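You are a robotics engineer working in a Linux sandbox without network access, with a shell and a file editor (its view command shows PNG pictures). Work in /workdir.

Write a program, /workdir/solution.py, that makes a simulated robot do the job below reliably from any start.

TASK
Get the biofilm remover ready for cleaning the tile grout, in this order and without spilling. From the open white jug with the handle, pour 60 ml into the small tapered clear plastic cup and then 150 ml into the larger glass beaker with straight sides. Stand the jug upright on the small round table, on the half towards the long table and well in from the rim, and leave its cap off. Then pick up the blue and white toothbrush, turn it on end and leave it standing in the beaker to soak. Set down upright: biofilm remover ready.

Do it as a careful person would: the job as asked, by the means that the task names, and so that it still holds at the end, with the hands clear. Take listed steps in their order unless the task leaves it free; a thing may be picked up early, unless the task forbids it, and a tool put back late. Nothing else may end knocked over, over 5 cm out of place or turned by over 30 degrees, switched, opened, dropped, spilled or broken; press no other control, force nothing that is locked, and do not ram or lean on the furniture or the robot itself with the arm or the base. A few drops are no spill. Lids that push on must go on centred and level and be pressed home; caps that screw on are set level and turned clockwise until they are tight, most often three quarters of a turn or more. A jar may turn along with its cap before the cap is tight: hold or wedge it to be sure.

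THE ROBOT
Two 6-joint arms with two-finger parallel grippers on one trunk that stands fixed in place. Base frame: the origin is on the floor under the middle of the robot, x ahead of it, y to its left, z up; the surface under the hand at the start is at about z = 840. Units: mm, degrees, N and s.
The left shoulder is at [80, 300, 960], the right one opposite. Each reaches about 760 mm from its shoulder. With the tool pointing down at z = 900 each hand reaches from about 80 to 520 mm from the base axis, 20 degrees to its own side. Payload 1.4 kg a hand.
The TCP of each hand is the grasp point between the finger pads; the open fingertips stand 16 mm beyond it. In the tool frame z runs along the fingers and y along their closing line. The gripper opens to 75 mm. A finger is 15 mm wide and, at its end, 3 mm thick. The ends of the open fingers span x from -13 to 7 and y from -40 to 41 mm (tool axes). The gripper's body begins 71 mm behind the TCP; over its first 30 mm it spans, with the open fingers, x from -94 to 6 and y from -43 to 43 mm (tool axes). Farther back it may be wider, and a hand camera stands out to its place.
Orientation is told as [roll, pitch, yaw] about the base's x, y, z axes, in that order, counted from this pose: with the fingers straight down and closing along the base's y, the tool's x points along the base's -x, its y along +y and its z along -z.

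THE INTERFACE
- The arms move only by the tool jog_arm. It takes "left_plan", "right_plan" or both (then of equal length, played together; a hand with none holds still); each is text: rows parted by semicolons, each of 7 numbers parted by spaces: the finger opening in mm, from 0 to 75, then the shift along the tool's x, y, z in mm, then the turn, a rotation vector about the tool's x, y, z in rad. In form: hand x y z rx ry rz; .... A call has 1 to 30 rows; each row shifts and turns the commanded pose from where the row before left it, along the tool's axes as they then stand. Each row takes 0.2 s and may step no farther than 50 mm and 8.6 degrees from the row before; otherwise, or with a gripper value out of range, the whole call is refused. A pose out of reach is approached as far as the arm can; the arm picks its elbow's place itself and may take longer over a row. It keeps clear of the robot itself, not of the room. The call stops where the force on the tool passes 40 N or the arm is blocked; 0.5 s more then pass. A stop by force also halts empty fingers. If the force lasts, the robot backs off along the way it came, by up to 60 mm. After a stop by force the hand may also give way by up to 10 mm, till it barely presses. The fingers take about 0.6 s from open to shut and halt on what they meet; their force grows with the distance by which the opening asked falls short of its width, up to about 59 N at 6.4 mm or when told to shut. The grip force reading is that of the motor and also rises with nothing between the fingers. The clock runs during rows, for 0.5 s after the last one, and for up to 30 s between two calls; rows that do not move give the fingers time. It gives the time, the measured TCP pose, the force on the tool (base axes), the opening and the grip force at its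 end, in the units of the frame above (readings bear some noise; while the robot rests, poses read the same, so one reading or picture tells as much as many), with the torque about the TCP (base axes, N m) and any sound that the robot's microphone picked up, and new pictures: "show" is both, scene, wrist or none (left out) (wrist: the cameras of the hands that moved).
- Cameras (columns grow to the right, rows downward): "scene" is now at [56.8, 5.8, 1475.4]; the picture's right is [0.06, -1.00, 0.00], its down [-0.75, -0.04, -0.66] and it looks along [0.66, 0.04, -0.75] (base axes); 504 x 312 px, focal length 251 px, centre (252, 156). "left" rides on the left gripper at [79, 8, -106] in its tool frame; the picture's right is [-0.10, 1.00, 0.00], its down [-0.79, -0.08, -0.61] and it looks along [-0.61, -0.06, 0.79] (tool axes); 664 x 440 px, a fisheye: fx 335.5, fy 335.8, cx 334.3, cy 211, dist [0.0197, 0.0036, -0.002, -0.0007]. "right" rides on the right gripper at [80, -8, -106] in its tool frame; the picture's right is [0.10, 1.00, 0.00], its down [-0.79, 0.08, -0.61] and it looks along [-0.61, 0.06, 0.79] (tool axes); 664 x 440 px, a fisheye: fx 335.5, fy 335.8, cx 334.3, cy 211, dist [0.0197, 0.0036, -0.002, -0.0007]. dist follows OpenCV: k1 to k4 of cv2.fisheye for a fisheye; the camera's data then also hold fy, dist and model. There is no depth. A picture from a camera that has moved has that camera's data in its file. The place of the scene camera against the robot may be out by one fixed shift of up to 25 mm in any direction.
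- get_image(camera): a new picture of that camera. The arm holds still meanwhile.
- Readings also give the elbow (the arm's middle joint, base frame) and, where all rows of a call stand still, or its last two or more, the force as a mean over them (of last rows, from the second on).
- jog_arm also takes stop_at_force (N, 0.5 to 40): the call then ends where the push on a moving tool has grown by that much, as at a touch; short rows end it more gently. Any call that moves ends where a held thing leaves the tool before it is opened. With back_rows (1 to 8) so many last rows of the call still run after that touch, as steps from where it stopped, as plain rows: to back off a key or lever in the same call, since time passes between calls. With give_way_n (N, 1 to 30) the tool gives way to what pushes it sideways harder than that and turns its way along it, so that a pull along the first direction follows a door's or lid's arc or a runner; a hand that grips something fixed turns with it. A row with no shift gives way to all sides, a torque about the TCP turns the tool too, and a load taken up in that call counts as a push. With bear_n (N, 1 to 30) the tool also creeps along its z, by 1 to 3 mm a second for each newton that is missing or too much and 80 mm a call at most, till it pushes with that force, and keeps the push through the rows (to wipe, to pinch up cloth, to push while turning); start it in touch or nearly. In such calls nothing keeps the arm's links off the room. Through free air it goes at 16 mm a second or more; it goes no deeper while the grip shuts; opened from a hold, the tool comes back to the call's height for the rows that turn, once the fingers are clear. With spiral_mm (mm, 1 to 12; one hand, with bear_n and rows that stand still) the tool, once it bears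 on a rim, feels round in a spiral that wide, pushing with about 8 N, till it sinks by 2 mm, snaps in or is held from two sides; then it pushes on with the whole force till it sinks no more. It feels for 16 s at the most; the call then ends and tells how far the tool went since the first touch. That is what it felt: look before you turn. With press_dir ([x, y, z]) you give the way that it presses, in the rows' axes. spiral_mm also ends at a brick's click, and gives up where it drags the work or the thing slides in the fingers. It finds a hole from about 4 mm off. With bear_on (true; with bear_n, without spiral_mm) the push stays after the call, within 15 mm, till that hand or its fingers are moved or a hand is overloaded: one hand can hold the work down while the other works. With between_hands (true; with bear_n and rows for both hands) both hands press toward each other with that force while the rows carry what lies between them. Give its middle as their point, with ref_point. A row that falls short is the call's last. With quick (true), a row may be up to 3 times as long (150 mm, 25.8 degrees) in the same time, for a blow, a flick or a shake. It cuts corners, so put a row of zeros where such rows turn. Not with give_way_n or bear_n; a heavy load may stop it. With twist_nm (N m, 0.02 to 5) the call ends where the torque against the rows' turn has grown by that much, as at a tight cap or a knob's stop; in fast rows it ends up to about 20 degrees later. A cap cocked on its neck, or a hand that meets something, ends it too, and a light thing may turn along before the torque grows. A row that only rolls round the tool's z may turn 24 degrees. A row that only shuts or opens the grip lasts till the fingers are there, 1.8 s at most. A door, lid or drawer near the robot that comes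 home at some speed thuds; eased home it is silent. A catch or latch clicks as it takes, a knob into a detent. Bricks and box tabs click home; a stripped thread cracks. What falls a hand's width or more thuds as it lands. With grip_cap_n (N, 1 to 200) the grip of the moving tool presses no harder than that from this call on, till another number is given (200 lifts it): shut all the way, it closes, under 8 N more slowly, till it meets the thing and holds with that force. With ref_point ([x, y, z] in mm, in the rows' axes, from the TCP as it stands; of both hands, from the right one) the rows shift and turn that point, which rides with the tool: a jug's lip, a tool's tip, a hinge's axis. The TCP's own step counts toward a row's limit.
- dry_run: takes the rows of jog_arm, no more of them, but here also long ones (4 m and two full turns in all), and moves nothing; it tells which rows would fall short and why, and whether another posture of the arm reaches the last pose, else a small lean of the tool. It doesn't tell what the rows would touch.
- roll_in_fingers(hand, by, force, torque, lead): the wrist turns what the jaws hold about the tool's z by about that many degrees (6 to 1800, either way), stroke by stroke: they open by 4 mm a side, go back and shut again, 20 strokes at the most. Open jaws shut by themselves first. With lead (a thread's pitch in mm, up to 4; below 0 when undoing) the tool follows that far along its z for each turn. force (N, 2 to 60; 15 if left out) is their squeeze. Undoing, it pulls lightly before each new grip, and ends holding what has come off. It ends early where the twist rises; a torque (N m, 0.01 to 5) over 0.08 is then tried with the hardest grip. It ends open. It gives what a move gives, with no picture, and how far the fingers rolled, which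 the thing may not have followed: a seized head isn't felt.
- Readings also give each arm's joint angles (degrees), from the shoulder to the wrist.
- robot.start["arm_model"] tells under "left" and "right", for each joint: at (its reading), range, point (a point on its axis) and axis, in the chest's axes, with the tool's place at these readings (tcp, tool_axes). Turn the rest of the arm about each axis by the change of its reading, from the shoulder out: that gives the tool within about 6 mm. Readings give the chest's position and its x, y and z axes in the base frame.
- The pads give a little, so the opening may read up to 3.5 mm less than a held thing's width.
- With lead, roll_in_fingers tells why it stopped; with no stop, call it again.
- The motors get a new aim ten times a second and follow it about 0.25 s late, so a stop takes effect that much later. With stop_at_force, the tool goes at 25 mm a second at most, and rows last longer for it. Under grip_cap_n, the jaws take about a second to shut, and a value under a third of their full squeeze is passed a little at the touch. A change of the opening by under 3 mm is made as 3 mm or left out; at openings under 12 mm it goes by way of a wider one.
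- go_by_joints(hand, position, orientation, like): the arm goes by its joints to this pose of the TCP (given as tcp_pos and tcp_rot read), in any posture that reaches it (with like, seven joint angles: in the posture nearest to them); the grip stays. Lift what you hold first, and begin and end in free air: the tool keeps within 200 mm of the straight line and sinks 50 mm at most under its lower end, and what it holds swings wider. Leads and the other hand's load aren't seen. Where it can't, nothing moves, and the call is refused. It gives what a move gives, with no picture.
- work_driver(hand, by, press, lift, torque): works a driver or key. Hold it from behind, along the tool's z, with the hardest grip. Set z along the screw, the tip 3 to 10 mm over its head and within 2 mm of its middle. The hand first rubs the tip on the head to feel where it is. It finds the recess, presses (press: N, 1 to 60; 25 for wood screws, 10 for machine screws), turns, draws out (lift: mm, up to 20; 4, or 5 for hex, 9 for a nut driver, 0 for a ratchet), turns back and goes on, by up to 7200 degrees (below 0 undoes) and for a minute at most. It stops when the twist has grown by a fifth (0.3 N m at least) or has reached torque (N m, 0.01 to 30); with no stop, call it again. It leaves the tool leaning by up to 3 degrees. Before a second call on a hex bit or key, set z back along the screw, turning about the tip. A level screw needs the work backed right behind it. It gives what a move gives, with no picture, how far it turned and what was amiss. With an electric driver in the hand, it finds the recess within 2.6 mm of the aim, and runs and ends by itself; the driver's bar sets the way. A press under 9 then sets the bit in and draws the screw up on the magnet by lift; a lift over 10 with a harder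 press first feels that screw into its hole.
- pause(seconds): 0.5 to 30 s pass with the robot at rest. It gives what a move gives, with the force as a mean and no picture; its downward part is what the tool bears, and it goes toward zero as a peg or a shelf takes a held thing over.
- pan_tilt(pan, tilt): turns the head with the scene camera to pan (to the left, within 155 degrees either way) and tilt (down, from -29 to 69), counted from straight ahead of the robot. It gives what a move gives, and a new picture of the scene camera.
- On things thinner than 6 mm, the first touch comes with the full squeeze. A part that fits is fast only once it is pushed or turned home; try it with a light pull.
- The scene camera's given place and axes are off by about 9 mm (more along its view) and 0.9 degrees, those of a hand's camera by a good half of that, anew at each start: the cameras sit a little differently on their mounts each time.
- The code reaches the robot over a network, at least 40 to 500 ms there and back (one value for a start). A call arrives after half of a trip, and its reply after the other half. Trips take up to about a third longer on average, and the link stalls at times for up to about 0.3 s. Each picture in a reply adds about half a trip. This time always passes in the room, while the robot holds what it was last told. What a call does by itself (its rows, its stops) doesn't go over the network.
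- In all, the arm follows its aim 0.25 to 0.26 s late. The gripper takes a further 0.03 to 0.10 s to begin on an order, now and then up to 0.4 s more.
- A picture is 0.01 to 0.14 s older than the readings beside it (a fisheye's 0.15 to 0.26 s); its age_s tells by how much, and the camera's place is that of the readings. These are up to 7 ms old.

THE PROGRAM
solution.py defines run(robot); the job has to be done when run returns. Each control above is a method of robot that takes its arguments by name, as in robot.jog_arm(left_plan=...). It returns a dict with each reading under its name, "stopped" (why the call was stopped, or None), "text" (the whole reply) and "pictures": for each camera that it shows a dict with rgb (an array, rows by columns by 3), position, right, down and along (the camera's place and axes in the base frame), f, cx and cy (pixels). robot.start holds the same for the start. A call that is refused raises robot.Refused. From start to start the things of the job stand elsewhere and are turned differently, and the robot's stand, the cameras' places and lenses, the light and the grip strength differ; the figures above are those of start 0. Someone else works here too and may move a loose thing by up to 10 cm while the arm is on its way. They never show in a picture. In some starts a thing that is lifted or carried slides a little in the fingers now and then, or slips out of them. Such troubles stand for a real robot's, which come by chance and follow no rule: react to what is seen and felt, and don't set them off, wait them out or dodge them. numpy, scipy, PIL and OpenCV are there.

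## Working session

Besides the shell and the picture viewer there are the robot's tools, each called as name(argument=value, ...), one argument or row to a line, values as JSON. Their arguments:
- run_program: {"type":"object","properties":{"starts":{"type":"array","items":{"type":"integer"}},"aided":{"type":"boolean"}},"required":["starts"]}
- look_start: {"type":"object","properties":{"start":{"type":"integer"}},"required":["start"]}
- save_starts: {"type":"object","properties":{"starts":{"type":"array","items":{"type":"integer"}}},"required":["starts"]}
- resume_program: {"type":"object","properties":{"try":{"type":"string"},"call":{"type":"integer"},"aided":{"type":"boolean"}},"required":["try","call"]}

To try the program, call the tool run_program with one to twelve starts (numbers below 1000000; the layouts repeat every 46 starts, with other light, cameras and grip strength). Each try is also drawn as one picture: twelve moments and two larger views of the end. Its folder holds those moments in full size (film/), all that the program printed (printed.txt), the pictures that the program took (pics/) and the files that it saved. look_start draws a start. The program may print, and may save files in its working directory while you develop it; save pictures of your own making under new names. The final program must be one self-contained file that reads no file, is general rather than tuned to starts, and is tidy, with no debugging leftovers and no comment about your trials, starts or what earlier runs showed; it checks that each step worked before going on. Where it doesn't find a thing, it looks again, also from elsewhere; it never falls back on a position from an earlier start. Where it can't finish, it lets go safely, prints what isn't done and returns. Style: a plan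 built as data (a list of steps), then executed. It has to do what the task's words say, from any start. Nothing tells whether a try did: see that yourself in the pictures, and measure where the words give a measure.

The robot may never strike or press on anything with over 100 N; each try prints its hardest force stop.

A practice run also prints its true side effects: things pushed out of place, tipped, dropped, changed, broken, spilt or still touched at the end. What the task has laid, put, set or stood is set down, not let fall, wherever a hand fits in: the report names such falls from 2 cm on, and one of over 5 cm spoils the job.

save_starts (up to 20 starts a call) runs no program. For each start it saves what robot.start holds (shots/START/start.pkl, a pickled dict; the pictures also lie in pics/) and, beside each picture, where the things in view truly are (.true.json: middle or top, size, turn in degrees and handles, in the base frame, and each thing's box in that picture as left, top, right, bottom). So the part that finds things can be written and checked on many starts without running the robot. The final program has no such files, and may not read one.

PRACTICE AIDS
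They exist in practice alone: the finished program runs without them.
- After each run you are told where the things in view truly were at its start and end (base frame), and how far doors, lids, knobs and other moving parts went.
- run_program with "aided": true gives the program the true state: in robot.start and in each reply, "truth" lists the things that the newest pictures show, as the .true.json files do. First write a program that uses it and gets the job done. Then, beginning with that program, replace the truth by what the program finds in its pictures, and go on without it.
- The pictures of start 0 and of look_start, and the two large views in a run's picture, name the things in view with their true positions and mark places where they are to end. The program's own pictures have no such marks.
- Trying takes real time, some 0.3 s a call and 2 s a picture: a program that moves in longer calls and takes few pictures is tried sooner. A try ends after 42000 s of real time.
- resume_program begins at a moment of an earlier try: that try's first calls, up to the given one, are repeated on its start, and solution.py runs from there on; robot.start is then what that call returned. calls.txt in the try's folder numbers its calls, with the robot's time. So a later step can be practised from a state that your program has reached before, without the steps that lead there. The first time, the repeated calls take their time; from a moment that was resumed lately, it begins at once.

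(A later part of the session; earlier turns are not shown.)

```bash
cd /workdir; cat src/e_plan.py src/f_arm.py
```

```text
# ---------------------------------------------------------------- planning: free moves and looks

PARK = {'left': (np.array([300.0, 380.0, 1030.0]), aim(15, 80)),
        'right': (np.array([250.0, -520.0, 1030.0]), aim(-48, 80))}


def joint_line(hand, start, goal):
    """Poses, each a short step from the last, on the way along which all joints turn evenly."""
    first, last = joints(hand, start)[0], joints(hand, goal)[0]
    coarse = [chain(hand, q)[0] for q in np.linspace(first, last, 9)]
    steps = max(max(np.linalg.norm(b[0] - a[0]) / 36, np.linalg.norm(turn_of(a[1].T @ b[1])) / 6.5)
                for a, b in zip(coarse, coarse[1:]))
    return [chain(hand, q)[0] for q in np.linspace(first, last, int(8 * steps) + 2)[1:]]


def plan_travel(hand, start, goal, posts, other, carried=np.zeros((0, 3))):
    """Poses of a way that keeps the arm and what it carries off the table, the posts and the other arm."""
    tree = cKDTree(other)

    def clearance(pose):
        cloud = np.vstack([arm_cloud(hand, pose), place(pose, carried)])
        return min(room(cloud, posts), cloud[:, 2].min() - TABLE,
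                   tree.query(cloud, distance_upper_bound=60)[0].min() - 15)

    def drawn_in(pose, back, up):
        return shifted(pose, up * UP + back * towards(bearing(ARM_BASE[hand] - pose[0])))

    routes = [[]]
    for back, up in ((50, 50), (110, 30), (50, 140), (150, 110), (220, 60)):
        first, last = drawn_in(start, back, up), drawn_in(goal, back, up)
        routes += [[first], [last], [first, last]]
    routes += [route[:1] + [PARK[hand]] + route[1:] for route in routes if len(route) != 1]
    wanted, best = min(25.0, clearance(start) - 2, clearance(goal) - 2), (0.0, None)
    for route in routes:
        if all(ease(hand, pose) > 3 for pose in route):
            stops = [start] + route + [goal]
            way = [pose for a, b in zip(stops, stops[1:]) for pose in joint_line(hand, a, b)]
            least = min(clearance(pose) for pose in way)
            if least >= wanted:
                return way
            best = max(best, (least, way), key=lambda one: one[0])
    if best[1] is None:
        raise Trouble('the %s arm has no clear way' % hand)
    return best[1]


def camera_at(hand, spot, azimuth, dip):
    """Tool pose that puts the hand's camera on a spot."""
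    rot = aim(azimuth, dip)
    return spot - rot @ CAMERA_ON_TOOL[hand], rot


def plan_look(hand, target, azimuth, distance, slope, posts):
    """A pose whose camera sees a point from as near as may be to an azimuth, a distance and a slope."""
    options = [(abs(aside) + farther / 3 + 1.5 * abs(steeper) + 0.6 * abs(askew), aside, farther, steeper, askew)
               for aside in range(-60, 61, 10) for farther in range(0, 301, 25)
               for steeper in (-16, -8, 0, 8) for askew in (-20, 0, 20)]
    for _, aside, farther, steeper, askew in sorted(options):
        sight = aim(azimuth + aside, slope + steeper)[:, 2]
        pose = camera_at(hand, target - (distance + farther) * sight, azimuth + aside + askew, slope + steeper + 27)
        if ease(hand, pose) > 12:
            cloud = arm_cloud(hand, pose)
            if min(room(cloud, posts), cloud[:, 2].min() - TABLE) > 40:
                return pose
    raise Trouble('the %s hand has no place to look from' % hand)


# ---------------------------------------------------------------- planning: taking the jug

def body_grip(depth, dip):
    """The tool in the jug's frame, across the body from behind, so far ahead of the jug's back."""
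    return np.array([depth - 63.5, 0.0, 122.0 - 0.9 * dip]), aim(0, dip)


BODY_GRIPS = [body_grip(depth, dip) for depth in (46, 37) for dip in (13, 0)]


def neck_grip(azimuth, dip):
    return NECK - 7 * UP - 3 * towards(azimuth), aim(azimuth, dip)


def can_take(jug, grip, posts, spare=12.0):
    """Whether the right hand can go in and out behind the jug, and lift it."""
    poses = [shifted(compose(jug, grip), -back * jug[1][:, 0]) for back in (0, 45, 90)]
    return (min(ease('right', pose) for pose in poses + [shifted(poses[0], 70 * UP)]) > spare
            and min(room(place(pose, HAND_CLOUD), posts) for pose in poses) > 10)


def plan_twist(jug, body, posts, table):
    """One stroke that turns the standing jug by its neck towards where a body grip can take it: grip and jug poses."""
    heading, found = heading_of(jug), []
    slides = [np.zeros(3)] + [far * towards(way) for far in (12, 24) for way in range(0, 360, 45)]

    def handy(pose):
        return (ease('right', pose) > 14 and ease('right', backed(pose, 50)) > 6
                and room(place(pose, HAND_CLOUD), posts) > 20)

    for sense in (-1, 1):
        good = [can_take((jug[0], rz(heading + sense * angle)), body, posts) for angle in range(0, 360, 4)]
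        need = 4 * max(range(4, 90), key=lambda k: sum(good[k - 3:k + 4]) - k / 90)
        angles = np.arange(0, need + 4, 4)

        def swept(slide):
            return [(jug[0] + slide * min(1.0, angle / 50), rz(heading + sense * angle)) for angle in angles]

        def crowding(slide):
            feet = np.vstack([place(pose, JUG_FOOT) for pose in swept(slide)[2::2]])
            return 8 * max(0.0, 16 - min(room(feet, posts), inside(table, feet).min())) + np.linalg.norm(slide)

        slide = min(slides, key=crowding)
        way, crowded = swept(slide), crowding(slide)
        for dip in (38, 28):
            for azimuth in range(-170, 181, 10):
                grip, count = neck_grip(azimuth, dip), 0
                while count < len(way) and handy(compose(way[count], grip)):
                    count += 1
                if count > 4:
                    left = angles[-1] - angles[count - 1]
                    beside_handle = max(0.0, 50 - abs(abs(azimuth) - 90)) * (0.3 if dip > 30 else 0.7)
                    found.append((left + 15 * (left > 15) + 0.3 * need + crowded + beside_handle + 5 * (dip < 30),
                                  grip, way[:count]))
    if not found:
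        raise Trouble('the jug cannot be reached by its neck')
    return min(found, key=lambda one: one[0])[1:]


def plan_stand(grip, posts, table, brush):
    """Poses for the jug on the small table's half towards the long table, the best first.

    They keep away from the rim and from other things, and leave the hand room to take the toothbrush.
    """
    spots = place(table, block((-36, 170), (-150, 150), (0, 0), 12)[::2])
    others = [post for post in posts if post[3] > 30]
    grips = [g for g in UPENDING_GRIPS + MOVING_GRIPS if first_grip(brush, [g], others, 10) is not None][:6:5]
    hands = [place(compose(brush, g), hand_cloud(BRUSH_OPENING)) for g in grips]
    found = []
    for spot in spots[inside(table, spots) > 95]:
        ahead = place(invert(table), spot)[0]
        for heading in radial(spot) + np.arange(-70, 81, 10):
            jug = (spot, rz(heading))
            foot = place(jug, JUG_FOOT)
            free, rim = room(foot, posts), inside(table, foot).min()
            if free > 10 and rim > 45:
                handy = max([room(hand, posts_of('jug', jug)) for hand in hands], default=30.0)
                found.append((0.15 * max(0, 32 - free) ** 2 + max(0, 15 - ahead) + max(0, -ahead) + max(0, 22 - handy)
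                              + 0.3 * max(0, 95 - rim) + 0.1 * abs(heading - radial(spot)), jug))
    return (jug for _, jug in sorted(found, key=lambda one: one[0]) if can_take(jug, grip, posts))


# ---------------------------------------------------------------- planning: the pours

TILT_ALIGN, LIP_GAP, LIP_AHEAD = 42.0, 21.0, 2.0


class Stance:
    """The jug by the place of its lip, its heading, the side that it tips to (from the spout) and its tilt."""

    def __init__(self, lip, heading, side, tilt):
        self.lip, self.heading, self.side, self.tilt = np.array(lip, float), heading, side, tilt

    def but(self, **changes):
        return Stance(**{**vars(self), **changes})

    def toward(self, other, share):
        return Stance(**{k: v + share * (getattr(other, k) - v) for k, v in vars(self).items()})

    def pose(self):
        rot = rz(self.heading + self.side) @ ry(self.tilt) @ rz(-self.side)
        return self.lip - rot @ lip_on_jug(self.side), rot

    def raised(self, by):
        return self.but(lip=self.lip + by * UP)


def lip_on_jug(side):
    return NECK + NECK_RADIUS * towards(side)


def upright(jug, side):
    """The stance of an upright jug."""
    return Stance(place(jug, lip_on_jug(side)), heading_of(jug), side, 0.0)


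def beside(stance):
    """The upright jug where a tilted one has its body."""
    return upright((on_table(place(stance.pose(), [0, 0, 70])), rz(stance.heading)), stance.side)


class Site:
    """What the held jug has to keep clear of: the low things, which it is lifted over, and the pail."""

    def __init__(self, places, grip):
        self.grip, self.cloud = grip, np.vstack([JUG_CLOUD, place(grip, HAND_CLOUD)])
        self.pail = places['pail'][0]
        self.low = [post for name in places if name not in ('pail', 'jug') for post in posts_of(name, places[name])]

    def spare(self, stance):
        return ease('right', compose(stance.pose(), self.grip))

    def free(self, stance):
        return THINGS['pail'].room(place(stance.pose(), self.cloud) - self.pail)

    def headroom(self, stance, side, floor):
        return headroom(place(stance.pose(), self.cloud), self.low, side, floor)

    def carry(self, start, goal, margin=28.0):
        """Stances from one to another, lifted so that the whole way between them is clear; None if there is none."""
        legs = int(max(np.linalg.norm((goal.lip - start.lip)[:2]) / 90, abs(goal.heading - start.heading) / 25,
                       abs(goal.tilt - start.tilt) / 22)) + 1
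        wanted = min(12.0, self.free(start) - 3, self.free(goal) - 3)
        for detour in (0, 30, 60, 90, 120):
            fine = []
            for share in np.linspace(0, 1, 4 * legs + 1):
                stance = start.toward(goal, share)
                stance = stance.but(lip=stance.lip - detour * math.sin(math.pi * share) * towards(radial(stance.lip)))
                fine.append(stance.raised(TABLE - place(stance.pose(), self.cloud)[:, 2].min()))
            lifts = [margin - self.headroom(stance, 20, 10.0) for stance in fine]
            way = [fine[k].raised(max(lifts[max(0, k - 4):k + 5])) for k in range(0, len(fine), 4)]
            between = [way[k // 4].toward(way[min(legs, k // 4 + 1)], k % 4 / 4) for k in range(1, len(fine))]
            if min(map(self.free, between)) > max(wanted, 0) and min(map(self.spare, way)) > 0:
                return way
        return None


class Pour:
    """A way of pouring: the lip stays over the middle of a vessel, as low as the jug and the hand allow."""

    def __init__(self, site, name, spot, heading, side):
        self.site, self.name, self.spot, self.heading, self.side = site, name, spot, heading, side
        self.onset = float(np.interp(side, [20, 40, 60, 80, 100], [55.5, 59.2, 65.3, 72.9, 79.7]))
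        self.ml_a_degree = float(np.interp(side, [20, 60, 90], [36, 30, 28]))
        self.onset += (name == 'beaker') * 60 / self.ml_a_degree
        self.lip = on_table(spot, THINGS[name].height + LIP_GAP) + LIP_AHEAD * towards(heading + side)
        self.lip = max((self.at(self.onset + more).lip for more in (2, 8)), key=lambda lip: lip[2])

    def at(self, tilt):
        stance = Stance(self.lip, self.heading, self.side, tilt)
        margin = np.interp(self.onset - tilt, [0, 30], [9, 22])
        return stance.raised(max(0.0, margin - self.site.headroom(stance, margin / 2, 5.0)))

    def stances(self):
        return [self.at(tilt) for tilt in (TILT_ALIGN, self.onset - 9, self.onset + 2, self.onset + 8)]


def plan_pours(site, name, vessel, short=0.0):
    """Cost and way of the pours that clear everything, the lowest and roomiest first.

    Where the arm cannot bring the lip over the vessel's middle, the pours fall a little short of it.
    """
    ahead, found = radial(vessel), []
    for side in range(30, 101, 5):
        for heading in ahead + np.arange(-51, 45, 3):
            rough = Stance(on_table(vessel, 115), heading, side, 48 + 0.3 * side)
            if site.spare(rough) > -8 and site.free(rough) > -15:
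                pour = Pour(site, name, vessel, heading, side)
                stances = pour.stances()[1:]
                spare, free = min(map(site.spare, stances)), min(map(site.free, stances))
                if spare > 0 and free > 3:
                    found.append((pour.lip[2] - TABLE + 0.3 * abs(90 - side) + 0.1 * abs(heading - ahead) + 8 * short
                                  + max(0, 20 - free) ** 2 / 8 + max(0, 16 - spare) ** 2 / 8, pour))
    if not found and short < 12:
        return plan_pours(site, name, vessel - 4 * towards(ahead - 30), short + 4)
    return sorted(found, key=lambda one: one[0])


def plan_watch(vessel, busy, posts):
    """A pose for the left hand from which it sees into a vessel (x, y, radius, height) against the bare table.

    The hand and its line of sight keep clear of the busy points.
    """
    tree, foot = cKDTree(busy), on_table(vessel)
    others = [post for post in posts if np.hypot(post[0] - vessel[0], post[1] - vessel[1]) > 1]
    options = []
    for azimuth in range(80, 205, 5):
        marks = foot + block((-0.8 * vessel[2],) * 2, (-15, 15), (0.2 * vessel[3], 0.55 * vessel[3]))[::2] @ rz(azimuth).T
        for height in (110, 135, 160, 185, 210):
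            for distance in range(200, 480, 12):
                eye = foot + distance * towards(azimuth) + height * UP
                dip = math.degrees(math.atan2(height, distance - vessel[2])) + 7
                poses = [camera_at('left', eye, azimuth + 180 + askew, dip) for askew in (0, -7, 7)]
                pose = next((pose for pose in poses if ease('left', pose) > 10), None)
                if pose is not None:
                    rays = eye + (marks - eye)[:, None] * np.linspace(0.1, 1.5, 30)[:, None]
                    hits = within(rays, others)
                    hidden = tree.query(rays[:, :16].reshape(-1, 3), distance_upper_bound=16)[0].min() < 15
                    options.append((math.hypot(distance, height) + 4 * max(0, 42 - dip) + 300 * hidden
                                    + 130 * hits[:, :19].any(1).mean() + 150 * hits[:, 19:].any(1).mean(), pose))
    for _, pose in sorted(options, key=lambda one: one[0]):
        cloud = arm_cloud('left', pose)
        if room(cloud, posts) > 25 and tree.query(cloud, distance_upper_bound=45)[0].min() > 40:
            return pose
    raise Trouble('the left hand has no place to watch from')


# ---------------------------------------------------------------- planning: the toothbrush

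def brush_grip(along, azimuth, dip, lean=0.0):
    """The tool in the toothbrush's frame, on the blue grip, with the fingertips just on the table."""
    rot = rx(lean) @ aim(azimuth, dip)
    tips = np.array([[7.0, 0.0, 16.0], [-13.0, 0.0, 16.0]]) @ rot.T
    return np.array([along, 0.0, 0.0]) - tips[np.argmin(tips[:, 2])], rot


# With the first grips the hand can stand the brush head down; with the others it can only move it on the table.
UPENDING_GRIPS = [brush_grip(-42, 180, dip, lean) for lean in (0, 7, -7, 13, -13) for dip in (98, 91)]
MOVING_GRIPS = [brush_grip(along, azimuth, dip) for dip in (62, 55, 48, 41, 34) for along in (-28, -10)
                for azimuth in (180, 0)]


def first_grip(brush, grips, posts, spare):
    """The first of the grips with which the right hand can come down on the toothbrush and lift it."""
    for grip in grips:
        pose = compose(brush, grip)
        if (ease('right', pose) > spare and ease('right', shifted(pose, 45 * UP)) > spare / 2
                and room(place(pose, hand_cloud(BRUSH_OPENING)), posts) > 8):
            return grip
    return None


def plan_relay(grip, posts, table):
    """A place to lay the held toothbrush from which it can be taken with an upending grip."""
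    spots = place(table, block((-340, 200), (-240, 240), (0, 0), 20)[::2])
    spots = spots[(inside(table, spots) > 30) & (np.linalg.norm((spots - ARM_BASE['right'])[:, :2], axis=1) < 580)]
    found = []
    for spot in spots:
        for heading in range(0, 360, 15):
            brush = (spot, rz(heading))
            cloud = place(brush, BRUSH_CLOUD)
            free = min(room(cloud, posts), inside(table, cloud).min())
            if free > 25 and first_grip(brush, [grip], posts, 16) is not None:
                for rank, second in enumerate(UPENDING_GRIPS[::2]):
                    if first_grip(brush, [second], posts, 16) is not None:
                        spare = min(ease('right', compose(brush, g)) for g in (grip, second))
                        found.append((5 * rank + max(0, 40 - spare) + 0.5 * max(0, 55 - free), brush))
                        break
    if not found:
        raise Trouble('there is no place to lay the toothbrush for a new grip')
    return min(found, key=lambda one: one[0])[1]


def head_down(tip, azimuth, lean):
    """The toothbrush's pose with the tip of its head at a point, its handle leaning along an azimuth."""
    rot = rz(azimuth) @ ry(90 + lean) @ rx(180)
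    return tip - rot @ [95.0, 0.0, 4.0], rot


def plan_dip(beaker, grip, posts):
    """The azimuth from which the hand has most room to lower the toothbrush into the beaker."""
    found = []
    for azimuth in radial(beaker) + np.arange(-50, 51, 5):
        poses = [compose(head_down(beaker + high * UP, azimuth, lean), grip)
                 for high, lean in ((120, 0), (50, 0), (0, 0), (0, 10))]
        poses.append(shifted(poses[-1], -70 * towards(azimuth)))
        spare = min(ease('right', pose) for pose in poses)
        free = min(room(place(pose, hand_cloud(BRUSH_OPENING)), posts) for pose in poses)
        found.append((min(spare, 25) + min(free, 35) - 100 * (min(spare, free) < 4), azimuth))
    value, azimuth = max(found)
    if value < 0:
        raise Trouble('the hand cannot reach over the beaker')
    return azimuth


# ---------------------------------------------------------------- the arms

class Dropped(Exception):
    """What the hand held has left it."""


class Arm:
    """One arm. `read` is the tool's pose as the motors tell it, `pose` the same corrected by the cameras."""

    def __init__(self, robot, hand):
        self.robot, self.hand = robot, hand
        self.note(robot.start)
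        self.command, self.opening = self.read, WIDE_OPEN
        self.offset, self.twist, self.doubt = np.zeros(3), np.eye(3), 3.5

    def note(self, reply):
        roll, pitch, yaw = reply[self.hand + '_tcp_rot']
        self.read = (np.array(reply[self.hand + '_tcp_pos'], float), rz(yaw) @ ry(pitch) @ rx(roll) @ FINGERS_DOWN)
        self.width, self.squeeze = reply[self.hand + '_width'], reply[self.hand + '_finger_force']
        self.time = reply['time_s']
        return reply

    @property
    def pose(self):
        return self.read[0] + self.offset, self.read[1] @ self.twist

    def as_read(self, pose):
        return pose[0] - self.offset, pose[1] @ self.twist.T

    def cloud(self):
        return arm_cloud(self.hand, self.pose)

    def picture(self, fingers=True):
        """A view from the hand, blind where its own gripper is, or only the gripper's body."""
        view = View(self.robot.get_image(camera=self.hand)['pictures'][self.hand], self.pose[0])
        view.cover(self.hand, self.width if fingers else 160)
        view.mount = compose(invert(self.read), view.reported)
        view.pose = compose(self.pose, view.mount)
        return view

    def learn(self, view):
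        """Takes over what a corrected picture tells about the tool's true pose."""
        position, rot = compose(view.pose, invert(view.mount))
        self.offset, self.twist = (position - self.read[0]) * [1, 1, 0.6], self.read[1].T @ rot

    def play(self, commands, **options):
        """Sends commanded poses as rows; False if the arm was stopped on the way."""
        for first in range(0, len(commands), 30):
            rows = []
            for pose in commands[first:first + 30]:
                shift, rot = compose(invert(self.command), pose)
                rows.append('%.1f %.3f %.3f %.3f %.5f %.5f %.5f' % (self.opening, *shift, *np.radians(turn_of(rot))))
                self.command = pose
            stopped = self.note(self.robot.jog_arm(**{self.hand + '_plan': ';'.join(rows)}, **options))['stopped']
            if stopped:
                self.command = self.read
                if 'held thing left' in stopped:
                    raise Dropped()
                return False
        return True

    def follow(self, poses, step=36.0):
        """Moves through poses by straight steps; False if the arm was stopped."""
        commands, last = [], self.command
        for pose in map(self.as_read, poses):
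            count = int(max(np.linalg.norm(pose[0] - last[0]) / (1.3 * step),
                            np.linalg.norm(turn_of(last[1].T @ pose[1])) / 8)) + 1
            commands += [blend(last, pose, (k + 1) / count) for k in range(count)]
            last = pose
        return self.play(commands)

    def settle(self, pose, within=2.5):
        """Makes up for the way in which the soft joints leave the tool off a pose."""
        for _ in range(2):
            goal = self.as_read(pose)
            miss, askew = goal[0] - self.read[0], turn_of(goal[1] @ self.read[1].T)
            if np.linalg.norm(miss) < within or np.linalg.norm(miss) > 30 or np.linalg.norm(askew) > 7:
                return
            self.play([(self.command[0] + 0.9 * miss, turn(0.7 * askew) @ self.command[1])])

    def shift(self, poses, step=12.0):
        """Like follow, but keeps the allowance that the command has over the tool's present pose."""
        extra = self.command[0] - self.read[0]
        return self.follow([shifted(pose, extra) for pose in poses], step)

    def grip(self, opening, **options):
        self.opening = opening
        self.play([self.command] * 3, **options)

    def jump(self, command, splits=3):
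        """Goes by the joints, which a heavy load does not hinder; in halves where the whole way is refused."""
        angles = Rotation.from_matrix(command[1] @ FINGERS_DOWN).as_euler('xyz', degrees=True)
        try:
            reply = self.note(self.robot.go_by_joints(hand=self.hand, position=command[0].tolist(),
                                                      orientation=angles.tolist()))
        except self.robot.Refused:
            if not splits:
                return False
            halfway = chain(self.hand, (joints(self.hand, self.command)[0] + joints(self.hand, command)[0]) / 2)[0]
            return self.jump(halfway, splits - 1) and self.jump(command, splits - 1)
        self.command = self.read if reply['stopped'] else command
        return not reply['stopped']

    def wait(self, seconds):
        self.note(self.robot.pause(seconds=float(np.clip(seconds, 0.5, 30))))


class Load:
    """The jug in the right hand. The joints sag under it and stick, and are commanded so as to allow for both."""
    STICKING = np.array([0.25, 0.7, 0.35, 0.6, 0.3, 0.3])

    def __init__(self, arm, grip):
        self.arm, self.grip, self.weight, self.borne = arm, grip, 9.0, 0.0
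        self.trail = np.array([self.STICKING, -self.STICKING])

    @property
    def pose(self):
        return compose(self.arm.pose, invert(self.grip))

    def sag(self, q):
        return self.weight * give('right', q, place(invert(self.grip), JUG_MASS_CENTRE))

    def check(self):
        if self.arm.width < 45 or self.arm.squeeze < 10:
            raise Dropped()

    def move(self, jug, borne=1.0):
        """Brings the jug to a pose, with the arm bearing a share of its weight."""
        goal, now, last = (joints('right', pose)[0] for pose in
                           (self.arm.as_read(compose(jug, self.grip)), self.arm.read, self.arm.command))
        rising, moving = (goal > now).astype(int), np.abs(goal - now) > 0.2
        each = np.arange(6)
        slack = np.where(moving, self.trail[rising, each], now - last - self.borne * self.sag(now))
        command = np.clip(goal - borne * self.sag(goal) - slack * (borne == 1), JOINT_LOW, JOINT_HIGH)
        arrived = self.arm.jump(chain('right', command)[0])
        self.check()
        self.borne, then = borne, joints('right', self.arm.read)[0]
        if arrived and borne == 1:
            change = np.where(moving, then - command - self.sag(then) - slack, 0.0)
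            self.trail += 0.45 * change
            self.trail[rising, each] += 0.25 * change
        return arrived
```

```bash
cd /workdir; cat src/g_job.py
```

```text
# ---------------------------------------------------------------- the job

class Job:
    """The steps of the job, and what is known of the table and the things on it."""

    def __init__(self, robot):
        self.robot = robot
        self.left, self.right = Arm(robot, 'left'), Arm(robot, 'right')
        self.table, self.places = None, {}
        self.load, self.last_seen, self.brush_grip = None, None, None

    # ------------------------------------------------------------ moving about and looking

    def posts(self, *without):
        posts = [post for name, pose in self.places.items() if name not in without for post in posts_of(name, pose)]
        if self.table is not None:
            posts += [(*place(self.table, [LONG_TABLE_EDGE + 230, y, 0])[:2], 160, 175) for y in range(500, 1200, 100)]
        return posts

    def travel(self, arm, goal, carried=np.zeros((0, 3))):
        busy = (self.right if arm is self.left else self.left).cloud()
        if arm is self.left and self.load:
            busy = np.vstack([busy, place(self.load.pose, JUG_CLOUD)])
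        if not arm.follow(plan_travel(arm.hand, arm.pose, goal, self.posts(), busy, carried)):
            raise Trouble('the %s arm met something on its way' % arm.hand)

    def look(self, arm):
        """A view from a hand, set right by the planks and the known things, whose places it brings up to date."""
        view = arm.picture()
        flat = level_by_planks(view, self.table, arm.doubt)
        shift, value = match(view, self.places, 40.0)
        if value > 0.6:
            view.pose = shifted(view.pose, shift)
        arm.learn(view)
        if flat and value > 0.6:
            arm.doubt = 2.2
            for name in [name for name in self.places if in_sight(view, name, self.places) > 0.6]:
                pose, value = nudge(view, THINGS[name], self.places[name], 6.0)
                if value > THINGS[name].sure:
                    self.places[name] = blend(self.places[name], pose, 0.6)
        if arm is self.right:
            self.shift_map(-arm.offset * [1, 1, 0], view)
        return view

    def shift_map(self, by, view):
        """Keeps the places in the terms of the right arm, which does the work."""
        self.table, view.pose = shifted(self.table, by), shifted(view.pose, by)
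        self.places = {name: shifted(pose, by) for name, pose in self.places.items()}
        for arm in (self.left, self.right):
            arm.offset = arm.offset + by

    def look_at(self, arm, target, azimuth, distance, slope):
        arm.opening = WIDE_OPEN
        self.travel(arm, plan_look(arm.hand, target, azimuth, distance, slope, self.posts()))
        return self.look(arm)

    def find(self, name, views, radius=None):
        """Searches pictures for a thing, all over the small table or so far round its last place."""
        thing, old = THINGS[name], self.places.get(name)
        spots = place(self.table, block((-OVAL[0], OVAL[0]), (-OVAL[1], OVAL[1]), (0, 0), thing.step)[::2])
        taken = [(x, y, 0.85 * r + 0.7 * thing.posts[0][1], 1) for x, y, r, high in self.posts(name) if high > 30]
        spots = spots[(inside(self.table, spots) > -15) & ~within(spots + UP / 2, taken)]
        headings = [0] if thing.round else np.arange(0, 360, 12)
        if radius:
            spots = np.vstack([spots[np.linalg.norm(spots - old[0], axis=1) < radius], old[0]])
            headings = [0] if thing.round else heading_of(old) + np.arange(-48, 49, 12)
        pose = search(views, thing, spots, headings, thing.step)[0]
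        value = max(likeness(view, thing, pose[0][None], pose[1][None], 1.0, True)[0] for view in views)
        if radius:
            near, near_value = nudge(views[-1], thing, old, 5.0)
            if near_value > max(thing.sure, 0.8 * value):
                pose, value = near, near_value
        if value > thing.sure:
            self.places[name] = pose
        return value > thing.sure

    def see(self, name, azimuth, distance, slope):
        """Finds a thing again with the right hand's camera; from other sides, then from afar, if need be."""
        target = self.places[name][0] + THINGS[name].posts[0][2] / 2.5 * UP
        for aside, farther, radius in ((0, 0, 125), (-30, 70, 160), (25, 70, None)):
            if self.find(name, [self.look_at(self.right, target, azimuth + aside, distance + farther, slope)], radius):
                return
        self.survey()

    def survey(self):
        """Finds the small table and the things on it."""
        for arm in (self.left, self.right):
            arm.opening = WIDE_OPEN
            if self.table is None:
                arm.follow([shifted(arm.pose, [-50, 0, 130])])
            self.travel(arm, PARK[arm.hand])
        for pan, tilt in ((-12, 42), (-24, 47), (2, 36)):
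            scene = View(self.robot.pan_tilt(pan=pan, tilt=tilt)['pictures']['scene'])
            table, value = find_table(scene)
            if value > 0.55:
                break
        else:
            raise Trouble('the small table was not found')
        self.table, self.places, views = table, {}, []
        for name in ('pail', 'jug', 'brush', 'cap'):
            self.find(name, [scene])
        for arm, x, y, azimuth in SURVEY:
            arm = getattr(self, arm)
            views.append(self.look_at(arm, place(self.table, [x, y, 40]), azimuth, 370, 36))
            if len(views) > 1:
                self.travel(arm, PARK[arm.hand])
                scene.pose = shifted(scene.pose, match(scene, self.places, 40.0)[0])
                missing = [name for name in THINGS if name not in self.places and not self.find(name, views + [scene])]
                if set(missing) <= {'cap'}:
                    return
        raise Trouble('the %s was not found' % missing[0])

    def close_look(self, name, point):
        """Sets the right arm's pose right against a point of a thing before it; False if that is not there."""
        arm, known = self.right, self.places[name]
        pose, value = locate(arm.picture(), THINGS[name], known, 24.0)
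        miss = place(known, point) - place(pose, point)
        if value < 0.7 * THINGS[name].sure or np.linalg.norm(miss) > 26:
            return False
        arm.offset = arm.offset + miss
        return True

    # ------------------------------------------------------------ the jug

    def choose_grips(self):
        """The grips on the jug from which both vessels are poured into well, the best first."""
        costs = []
        for grip in BODY_GRIPS:
            plans = [plan_pours(Site(self.places, grip), name, self.places[name][0]) for name in ('cup', 'beaker')]
            costs.append(sum(weight * (plan[0][0] if plan else 1000) for weight, plan in zip((1, 0.5), plans))
                         - 1.2 * grip[0][0] + 0.3 * grip[0][2])
        return [BODY_GRIPS[k] for k in np.argsort(costs) if costs[k] < min(costs) + 8]

    def see_jug(self):
        jug = self.places['jug']
        self.see('jug', radial(jug[0]) + np.clip(wrap(heading_of(jug) - radial(jug[0])), -30, 30), 310, 29)

    def twist_jug(self, body):
        """Takes the standing jug by its neck and turns it on the table."""
        arm = self.right
        grip, way = plan_twist(self.places['jug'], body, self.posts('jug'), self.table)
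        pose = compose(self.places['jug'], grip)
        arm.opening = NECK_OPENING
        self.travel(arm, backed(pose, 50))
        arm.settle(backed(pose, 50))
        if not self.close_look('jug', NECK):
            return
        arm.shift([pose])
        arm.settle(pose)
        arm.grip(0, grip_cap_n=200)
        if 25 < arm.width < 42:
            held = compose(invert(self.places['jug']), arm.pose)
            arm.shift([compose(jug, held) for jug in way[1:]])
            self.places['jug'] = flat_on_table(compose(arm.pose, invert(held)))
            arm.follow([arm.pose])
        arm.grip(NECK_OPENING + 6)
        arm.follow([backed(arm.pose, 50)], 15)

    def grasp_jug(self, grip):
        arm, jug = self.right, self.places['jug']

        def behind(distance):
            return shifted(compose(jug, grip), -distance * jug[1][:, 0])

        outside = grip[0][0] + 63.5 + 16
        self.travel(arm, shifted(behind(outside + 55), 22 * UP))
        for away, high in ((40, 10), (14, 0)):
            arm.shift([shifted(behind(outside + away), high * UP)])
            arm.settle(shifted(behind(outside + away), high * UP))
            if not self.close_look('jug', [-63.5, 0, 115]):
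                return False
        arm.settle(behind(outside + 14), 1.5)
        arm.shift([behind(0)])
        arm.grip(0, grip_cap_n=200)
        self.load = Load(arm, grip)
        if not (56 < arm.width < 65 and self.see_load()):
            self.leave_jug()
        return self.load is not None

    def see_load(self):
        """Looks how the jug sits in the hand; False if it cannot be told."""
        load, view = self.load, self.right.picture(fingers=False)
        jug, value = in_hand(view, load.pose, load.grip[0])
        if value > 0.35:
            load.grip = compose(invert(jug), self.right.pose)
        return value > 0.35

    def leave_jug(self):
        arm = self.right
        arm.grip(WIDE_OPEN)
        back = -unit(arm.pose[1][:, 2] * [1, 1, 0])
        start, self.load = shifted(arm.pose, arm.command[0] - arm.read[0]), None
        arm.follow([shifted(start, 80 * back + 4 * UP), shifted(start, 105 * back + 30 * UP)], 15)

    def take_jug(self):
        if self.load:
            return
        grips = None
        for _ in range(9):
            self.see_jug()
            grips = grips or self.choose_grips()
            grip = next((grip for grip in grips if can_take(self.places['jug'], grip, self.posts('jug'))), None)
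            if grip is None:
                self.twist_jug(grips[0])
            elif self.grasp_jug(grip):
                self.carry([upright(shifted(self.places.pop('jug'), 38 * UP), 90)])
                return
        raise Trouble('the jug could not be picked up')

    def carry(self, way):
        for stance in way:
            self.bring(stance)
            self.see_load()

    def bring(self, stance):
        self.last_seen = self.load.pose
        if not self.load.move(stance.pose()):
            raise Trouble('the jug met something on its way')

    def recover(self):
        """Takes the hand away from what has slipped out of it, and looks for that."""
        arm = self.right
        arm.wait(1.0)
        arm.command = arm.read
        if self.load:
            self.places['jug'] = (on_table(place(self.last_seen, JUG_MASS_CENTRE)), rz(heading_of(self.last_seen)))
            arm.grip(WIDE_OPEN)
            arm.follow([shifted(arm.pose, 20 * UP - 100 * unit(arm.pose[1][:, 2] * [1, 1, 0]))], 15)
        self.load, self.brush_grip = None, None
        self.survey()

    def stance(self, side):
        """The held jug's stance, taken as tipping to a side."""
        lip, rot = place(self.load.pose, lip_on_jug(side)), self.load.pose[1]
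        axis = rot @ towards(side + 90)
        return Stance(lip, wrap(bearing(axis) - 90 - side), side, math.degrees(math.acos(min(1.0, rot[2, 2]))))

    def straighten(self, stance):
        """Draws the tilted jug back from a vessel and brings it upright."""
        site, ahead, goals = Site(self.places, self.load.grip), radial(stance.lip), [beside(stance)]
        for back in (130, 180, 80, 230):
            for swing in (0, -12, 12):
                lip = ARM_BASE['right'] + rz(swing) @ (stance.lip - back * towards(ahead) - ARM_BASE['right'])
                goals.append(Stance(lip, 0.5 * (stance.heading + ahead), stance.side, 0.0))
        for goal in goals:
            way = site.carry(stance, goal)
            if way:
                return self.carry(way)
        raise Trouble('there is no way back from the pour')

    def way_to(self, site, stance):
        """Stances that take the jug to a tilted one, upright for as long as there is room."""
        start = self.stance(stance.side)
        legs = [site.carry(start, beside(stance)), site.carry(beside(stance), stance)]
        if all(legs):
            return legs[0][:-1] + [max(legs[0][-1], legs[1][0], key=lambda s: s.lip[2])] + legs[1][1:]
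        return site.carry(start, stance)

    def prepare(self, name):
        """Plans a pour and the way to it, and brings the left hand to where it sees into the vessel."""
        for _ in range(3):
            site, vessel = Site(self.places, self.load.grip), self.places[name][0]
            plans = ((pour, self.way_to(site, pour.at(TILT_ALIGN))) for _, pour in plan_pours(site, name, vessel)[:20])
            pour, way = next((plan for plan in plans if plan[1]), (None, None))
            if pour is None:
                raise Trouble('there is no way to pour into the ' + name)
            busy = np.vstack([np.vstack([place(s.pose(), JUG_CLOUD), arm_cloud('right', compose(s.pose(), site.grip))])
                              for s in pour.stances() + way])
            self.travel(self.left, plan_watch(posts_of(name, self.places[name])[0], busy, self.posts()))
            if not self.find(name, [self.look(self.left)], 125):
                target = self.places[name][0] + 30 * UP
                if not self.find(name, [self.look_at(self.left, target, -45, 340, 36)]):
                    raise Trouble('the %s was not found again' % name)
            elif np.linalg.norm(self.places[name][0] - vessel) < 12:
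                site = Site(self.places, self.load.grip)
                return Pour(site, name, pour.spot + self.places[name][0] - vessel, pour.heading, pour.side), way
        raise Trouble('the %s does not stay in its place' % name)

    def pour(self, name, amount):
        self.take_jug()
        pour, way = self.prepare(name)
        self.carry(way)
        self.align(pour)
        self.dose(pour, amount)
        self.bring(pour.at(TILT_ALIGN))
        self.straighten(pour.at(TILT_ALIGN))

    def stand_jug(self):
        for _ in range(3):
            self.take_jug()
            self.travel(self.left, PARK['left'])
            load, site = self.load, Site(self.places, self.load.grip)
            spots = zip(range(12), plan_stand(load.grip, self.posts(), self.table, self.places['brush']))
            plans = ((jug, site.carry(self.stance(90), upright(jug, 90))) for _, jug in spots)
            jug, way = next((plan for plan in plans if plan[1]), (None, None))
            if jug is None:
                raise Trouble('there is no place to stand the jug')
            self.carry(way)
            self.set_down(jug)
            self.see_jug()
            foot = self.places['jug'][0]
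            if place(invert(self.table), foot)[0] > -45 and inside(self.table, foot) > 75:
                return
        raise Trouble('the jug does not stand where it should')

    def set_down(self, jug):
        load = self.load
        for high, borne in ((30, 1.0), (12, 1.0), (-8, 1.0), (-3, 0.5), (0, 0.0)):
            self.last_seen = load.pose
            load.move(shifted(jug, high * UP), borne)
        self.right.jump(self.right.read)
        self.places['jug'] = flat_on_table(load.pose)
        self.leave_jug()

    # ------------------------------------------------------------ the toothbrush

    def grasp_brush(self, grip):
        arm = self.right
        arm.opening = BRUSH_OPENING
        above = shifted(compose(self.places['brush'], grip), 45 * UP)
        self.travel(arm, above)
        arm.settle(above)
        expected = self.places['brush'][0]
        if not self.find('brush', [self.look(arm)], 40) or np.linalg.norm(self.places['brush'][0] - expected) > 28:
            return False
        pose = compose(self.places['brush'], grip)
        arm.shift([shifted(pose, 12 * UP)])
        arm.settle(shifted(pose, 12 * UP))
        arm.shift([shifted(pose, -14 * UP)], 6)
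        arm.grip(0, grip_cap_n=25)
        held = compose(invert(self.places['brush']), arm.pose)
        self.brush_grip = (np.array([held[0][0], grip[0][1], grip[0][2]]), grip[1])
        away = 12 * unit((pose[0] - self.places['beaker'][0]) * [1, 1, 0])
        arm.follow([shifted(pose, 10 * UP + away / 2), shifted(pose, 45 * UP + away)], 12)
        arm.picture()
        if 7 < arm.width < 22:
            del self.places['brush']
            return True
        self.brush_grip = None
        arm.grip(BRUSH_OPENING)
        return False

    def lay_brush(self):
        arm, grip = self.right, self.brush_grip
        brush = plan_relay(grip, self.posts(), self.table)
        pose = compose(brush, grip)
        self.travel(arm, shifted(pose, 45 * UP), place(invert(grip), BRUSH_CLOUD))
        arm.follow([shifted(pose, -8 * UP)], 8)
        self.places['brush'], self.brush_grip = brush, None
        arm.grip(BRUSH_OPENING)
        arm.follow([shifted(pose, 50 * UP)], 12)

    def take_brush(self):
        if self.brush_grip is not None:
            return
        for _ in range(6):
            self.see('brush', radial(self.places['brush'][0]), 260, 48)
            brush, posts = self.places['brush'], self.posts('brush')
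            grip = first_grip(brush, UPENDING_GRIPS, posts, 8)
            if grip is not None:
                if self.grasp_brush(grip):
                    return
            else:
                grip = first_grip(brush, MOVING_GRIPS, posts, 10)
                if grip is None:
                    raise Trouble('the toothbrush is out of reach')
                if self.grasp_brush(grip):
                    self.lay_brush()
        raise Trouble('the toothbrush could not be picked up')

    def soak_brush(self):
        self.take_brush()
        arm, grip, beaker = self.right, self.brush_grip, self.places['beaker'][0]
        azimuth = plan_dip(beaker, grip, self.posts())

        def at(high, lean=0.0):
            return compose(head_down(beaker + high * UP, azimuth, lean), grip)

        busy = np.vstack([arm_cloud('right', shifted(at(high), -back * towards(azimuth)))
                          for high in (0, 120) for back in (0, 80)])
        self.travel(self.left, plan_watch(posts_of('beaker', self.places['beaker'])[0], busy, self.posts()))
        self.find('beaker', [self.look(self.left)], 125)
        beaker = self.places['beaker'][0]
        self.travel(arm, shifted(at(135), -50 * towards(azimuth)), place(invert(grip), BRUSH_CLOUD))
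        arm.follow([at(120)], 15)
        arm.settle(at(120))
        self.left.picture()
        arm.picture()
        arm.shift([at(50)])
        arm.settle(at(50))
        self.left.picture()
        arm.shift([at(8), at(-6, 8)], 8)
        self.left.picture()
        self.brush_grip = None
        arm.grip(BRUSH_OPENING + 12)
        arm.follow([shifted(at(10, 4), -70 * towards(azimuth))], 12)
        self.left.picture()

    def park(self):
        for arm in (self.right, self.left):
            self.travel(arm, PARK[arm.hand])


# Views of the small table: the hand, the point of the table that it looks at and the azimuth it looks along.
SURVEY = [('left', 60, 110, -60), ('left', 60, 110, -25), ('right', 0, 0, 25), ('left', 0, 0, -45), ('right', 0, 0, 55)]

PLAN = [
    ('look over the table', Job.survey, ()),
    ('pick up the jug', Job.take_jug, ()),
    ('pour 60 ml into the cup', Job.pour, ('cup', 60.0)),
    ('pour 150 ml into the beaker', Job.pour, ('beaker', 150.0)),
    ('stand the jug on the small table', Job.stand_jug, ()),
    ('pick up the toothbrush', Job.take_brush, ()),
    ('stand the toothbrush in the beaker', Job.soak_brush, ()),
    ('take the hands clear', Job.park, ()),
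]


def run(robot):
    job = Job(robot)
    for words, step, arguments in PLAN:
        print('##', words)
        for _ in range(4):
            try:
                step(job, *arguments)
                break
            except Dropped:
                print('## dropped')
                job.recover()
```

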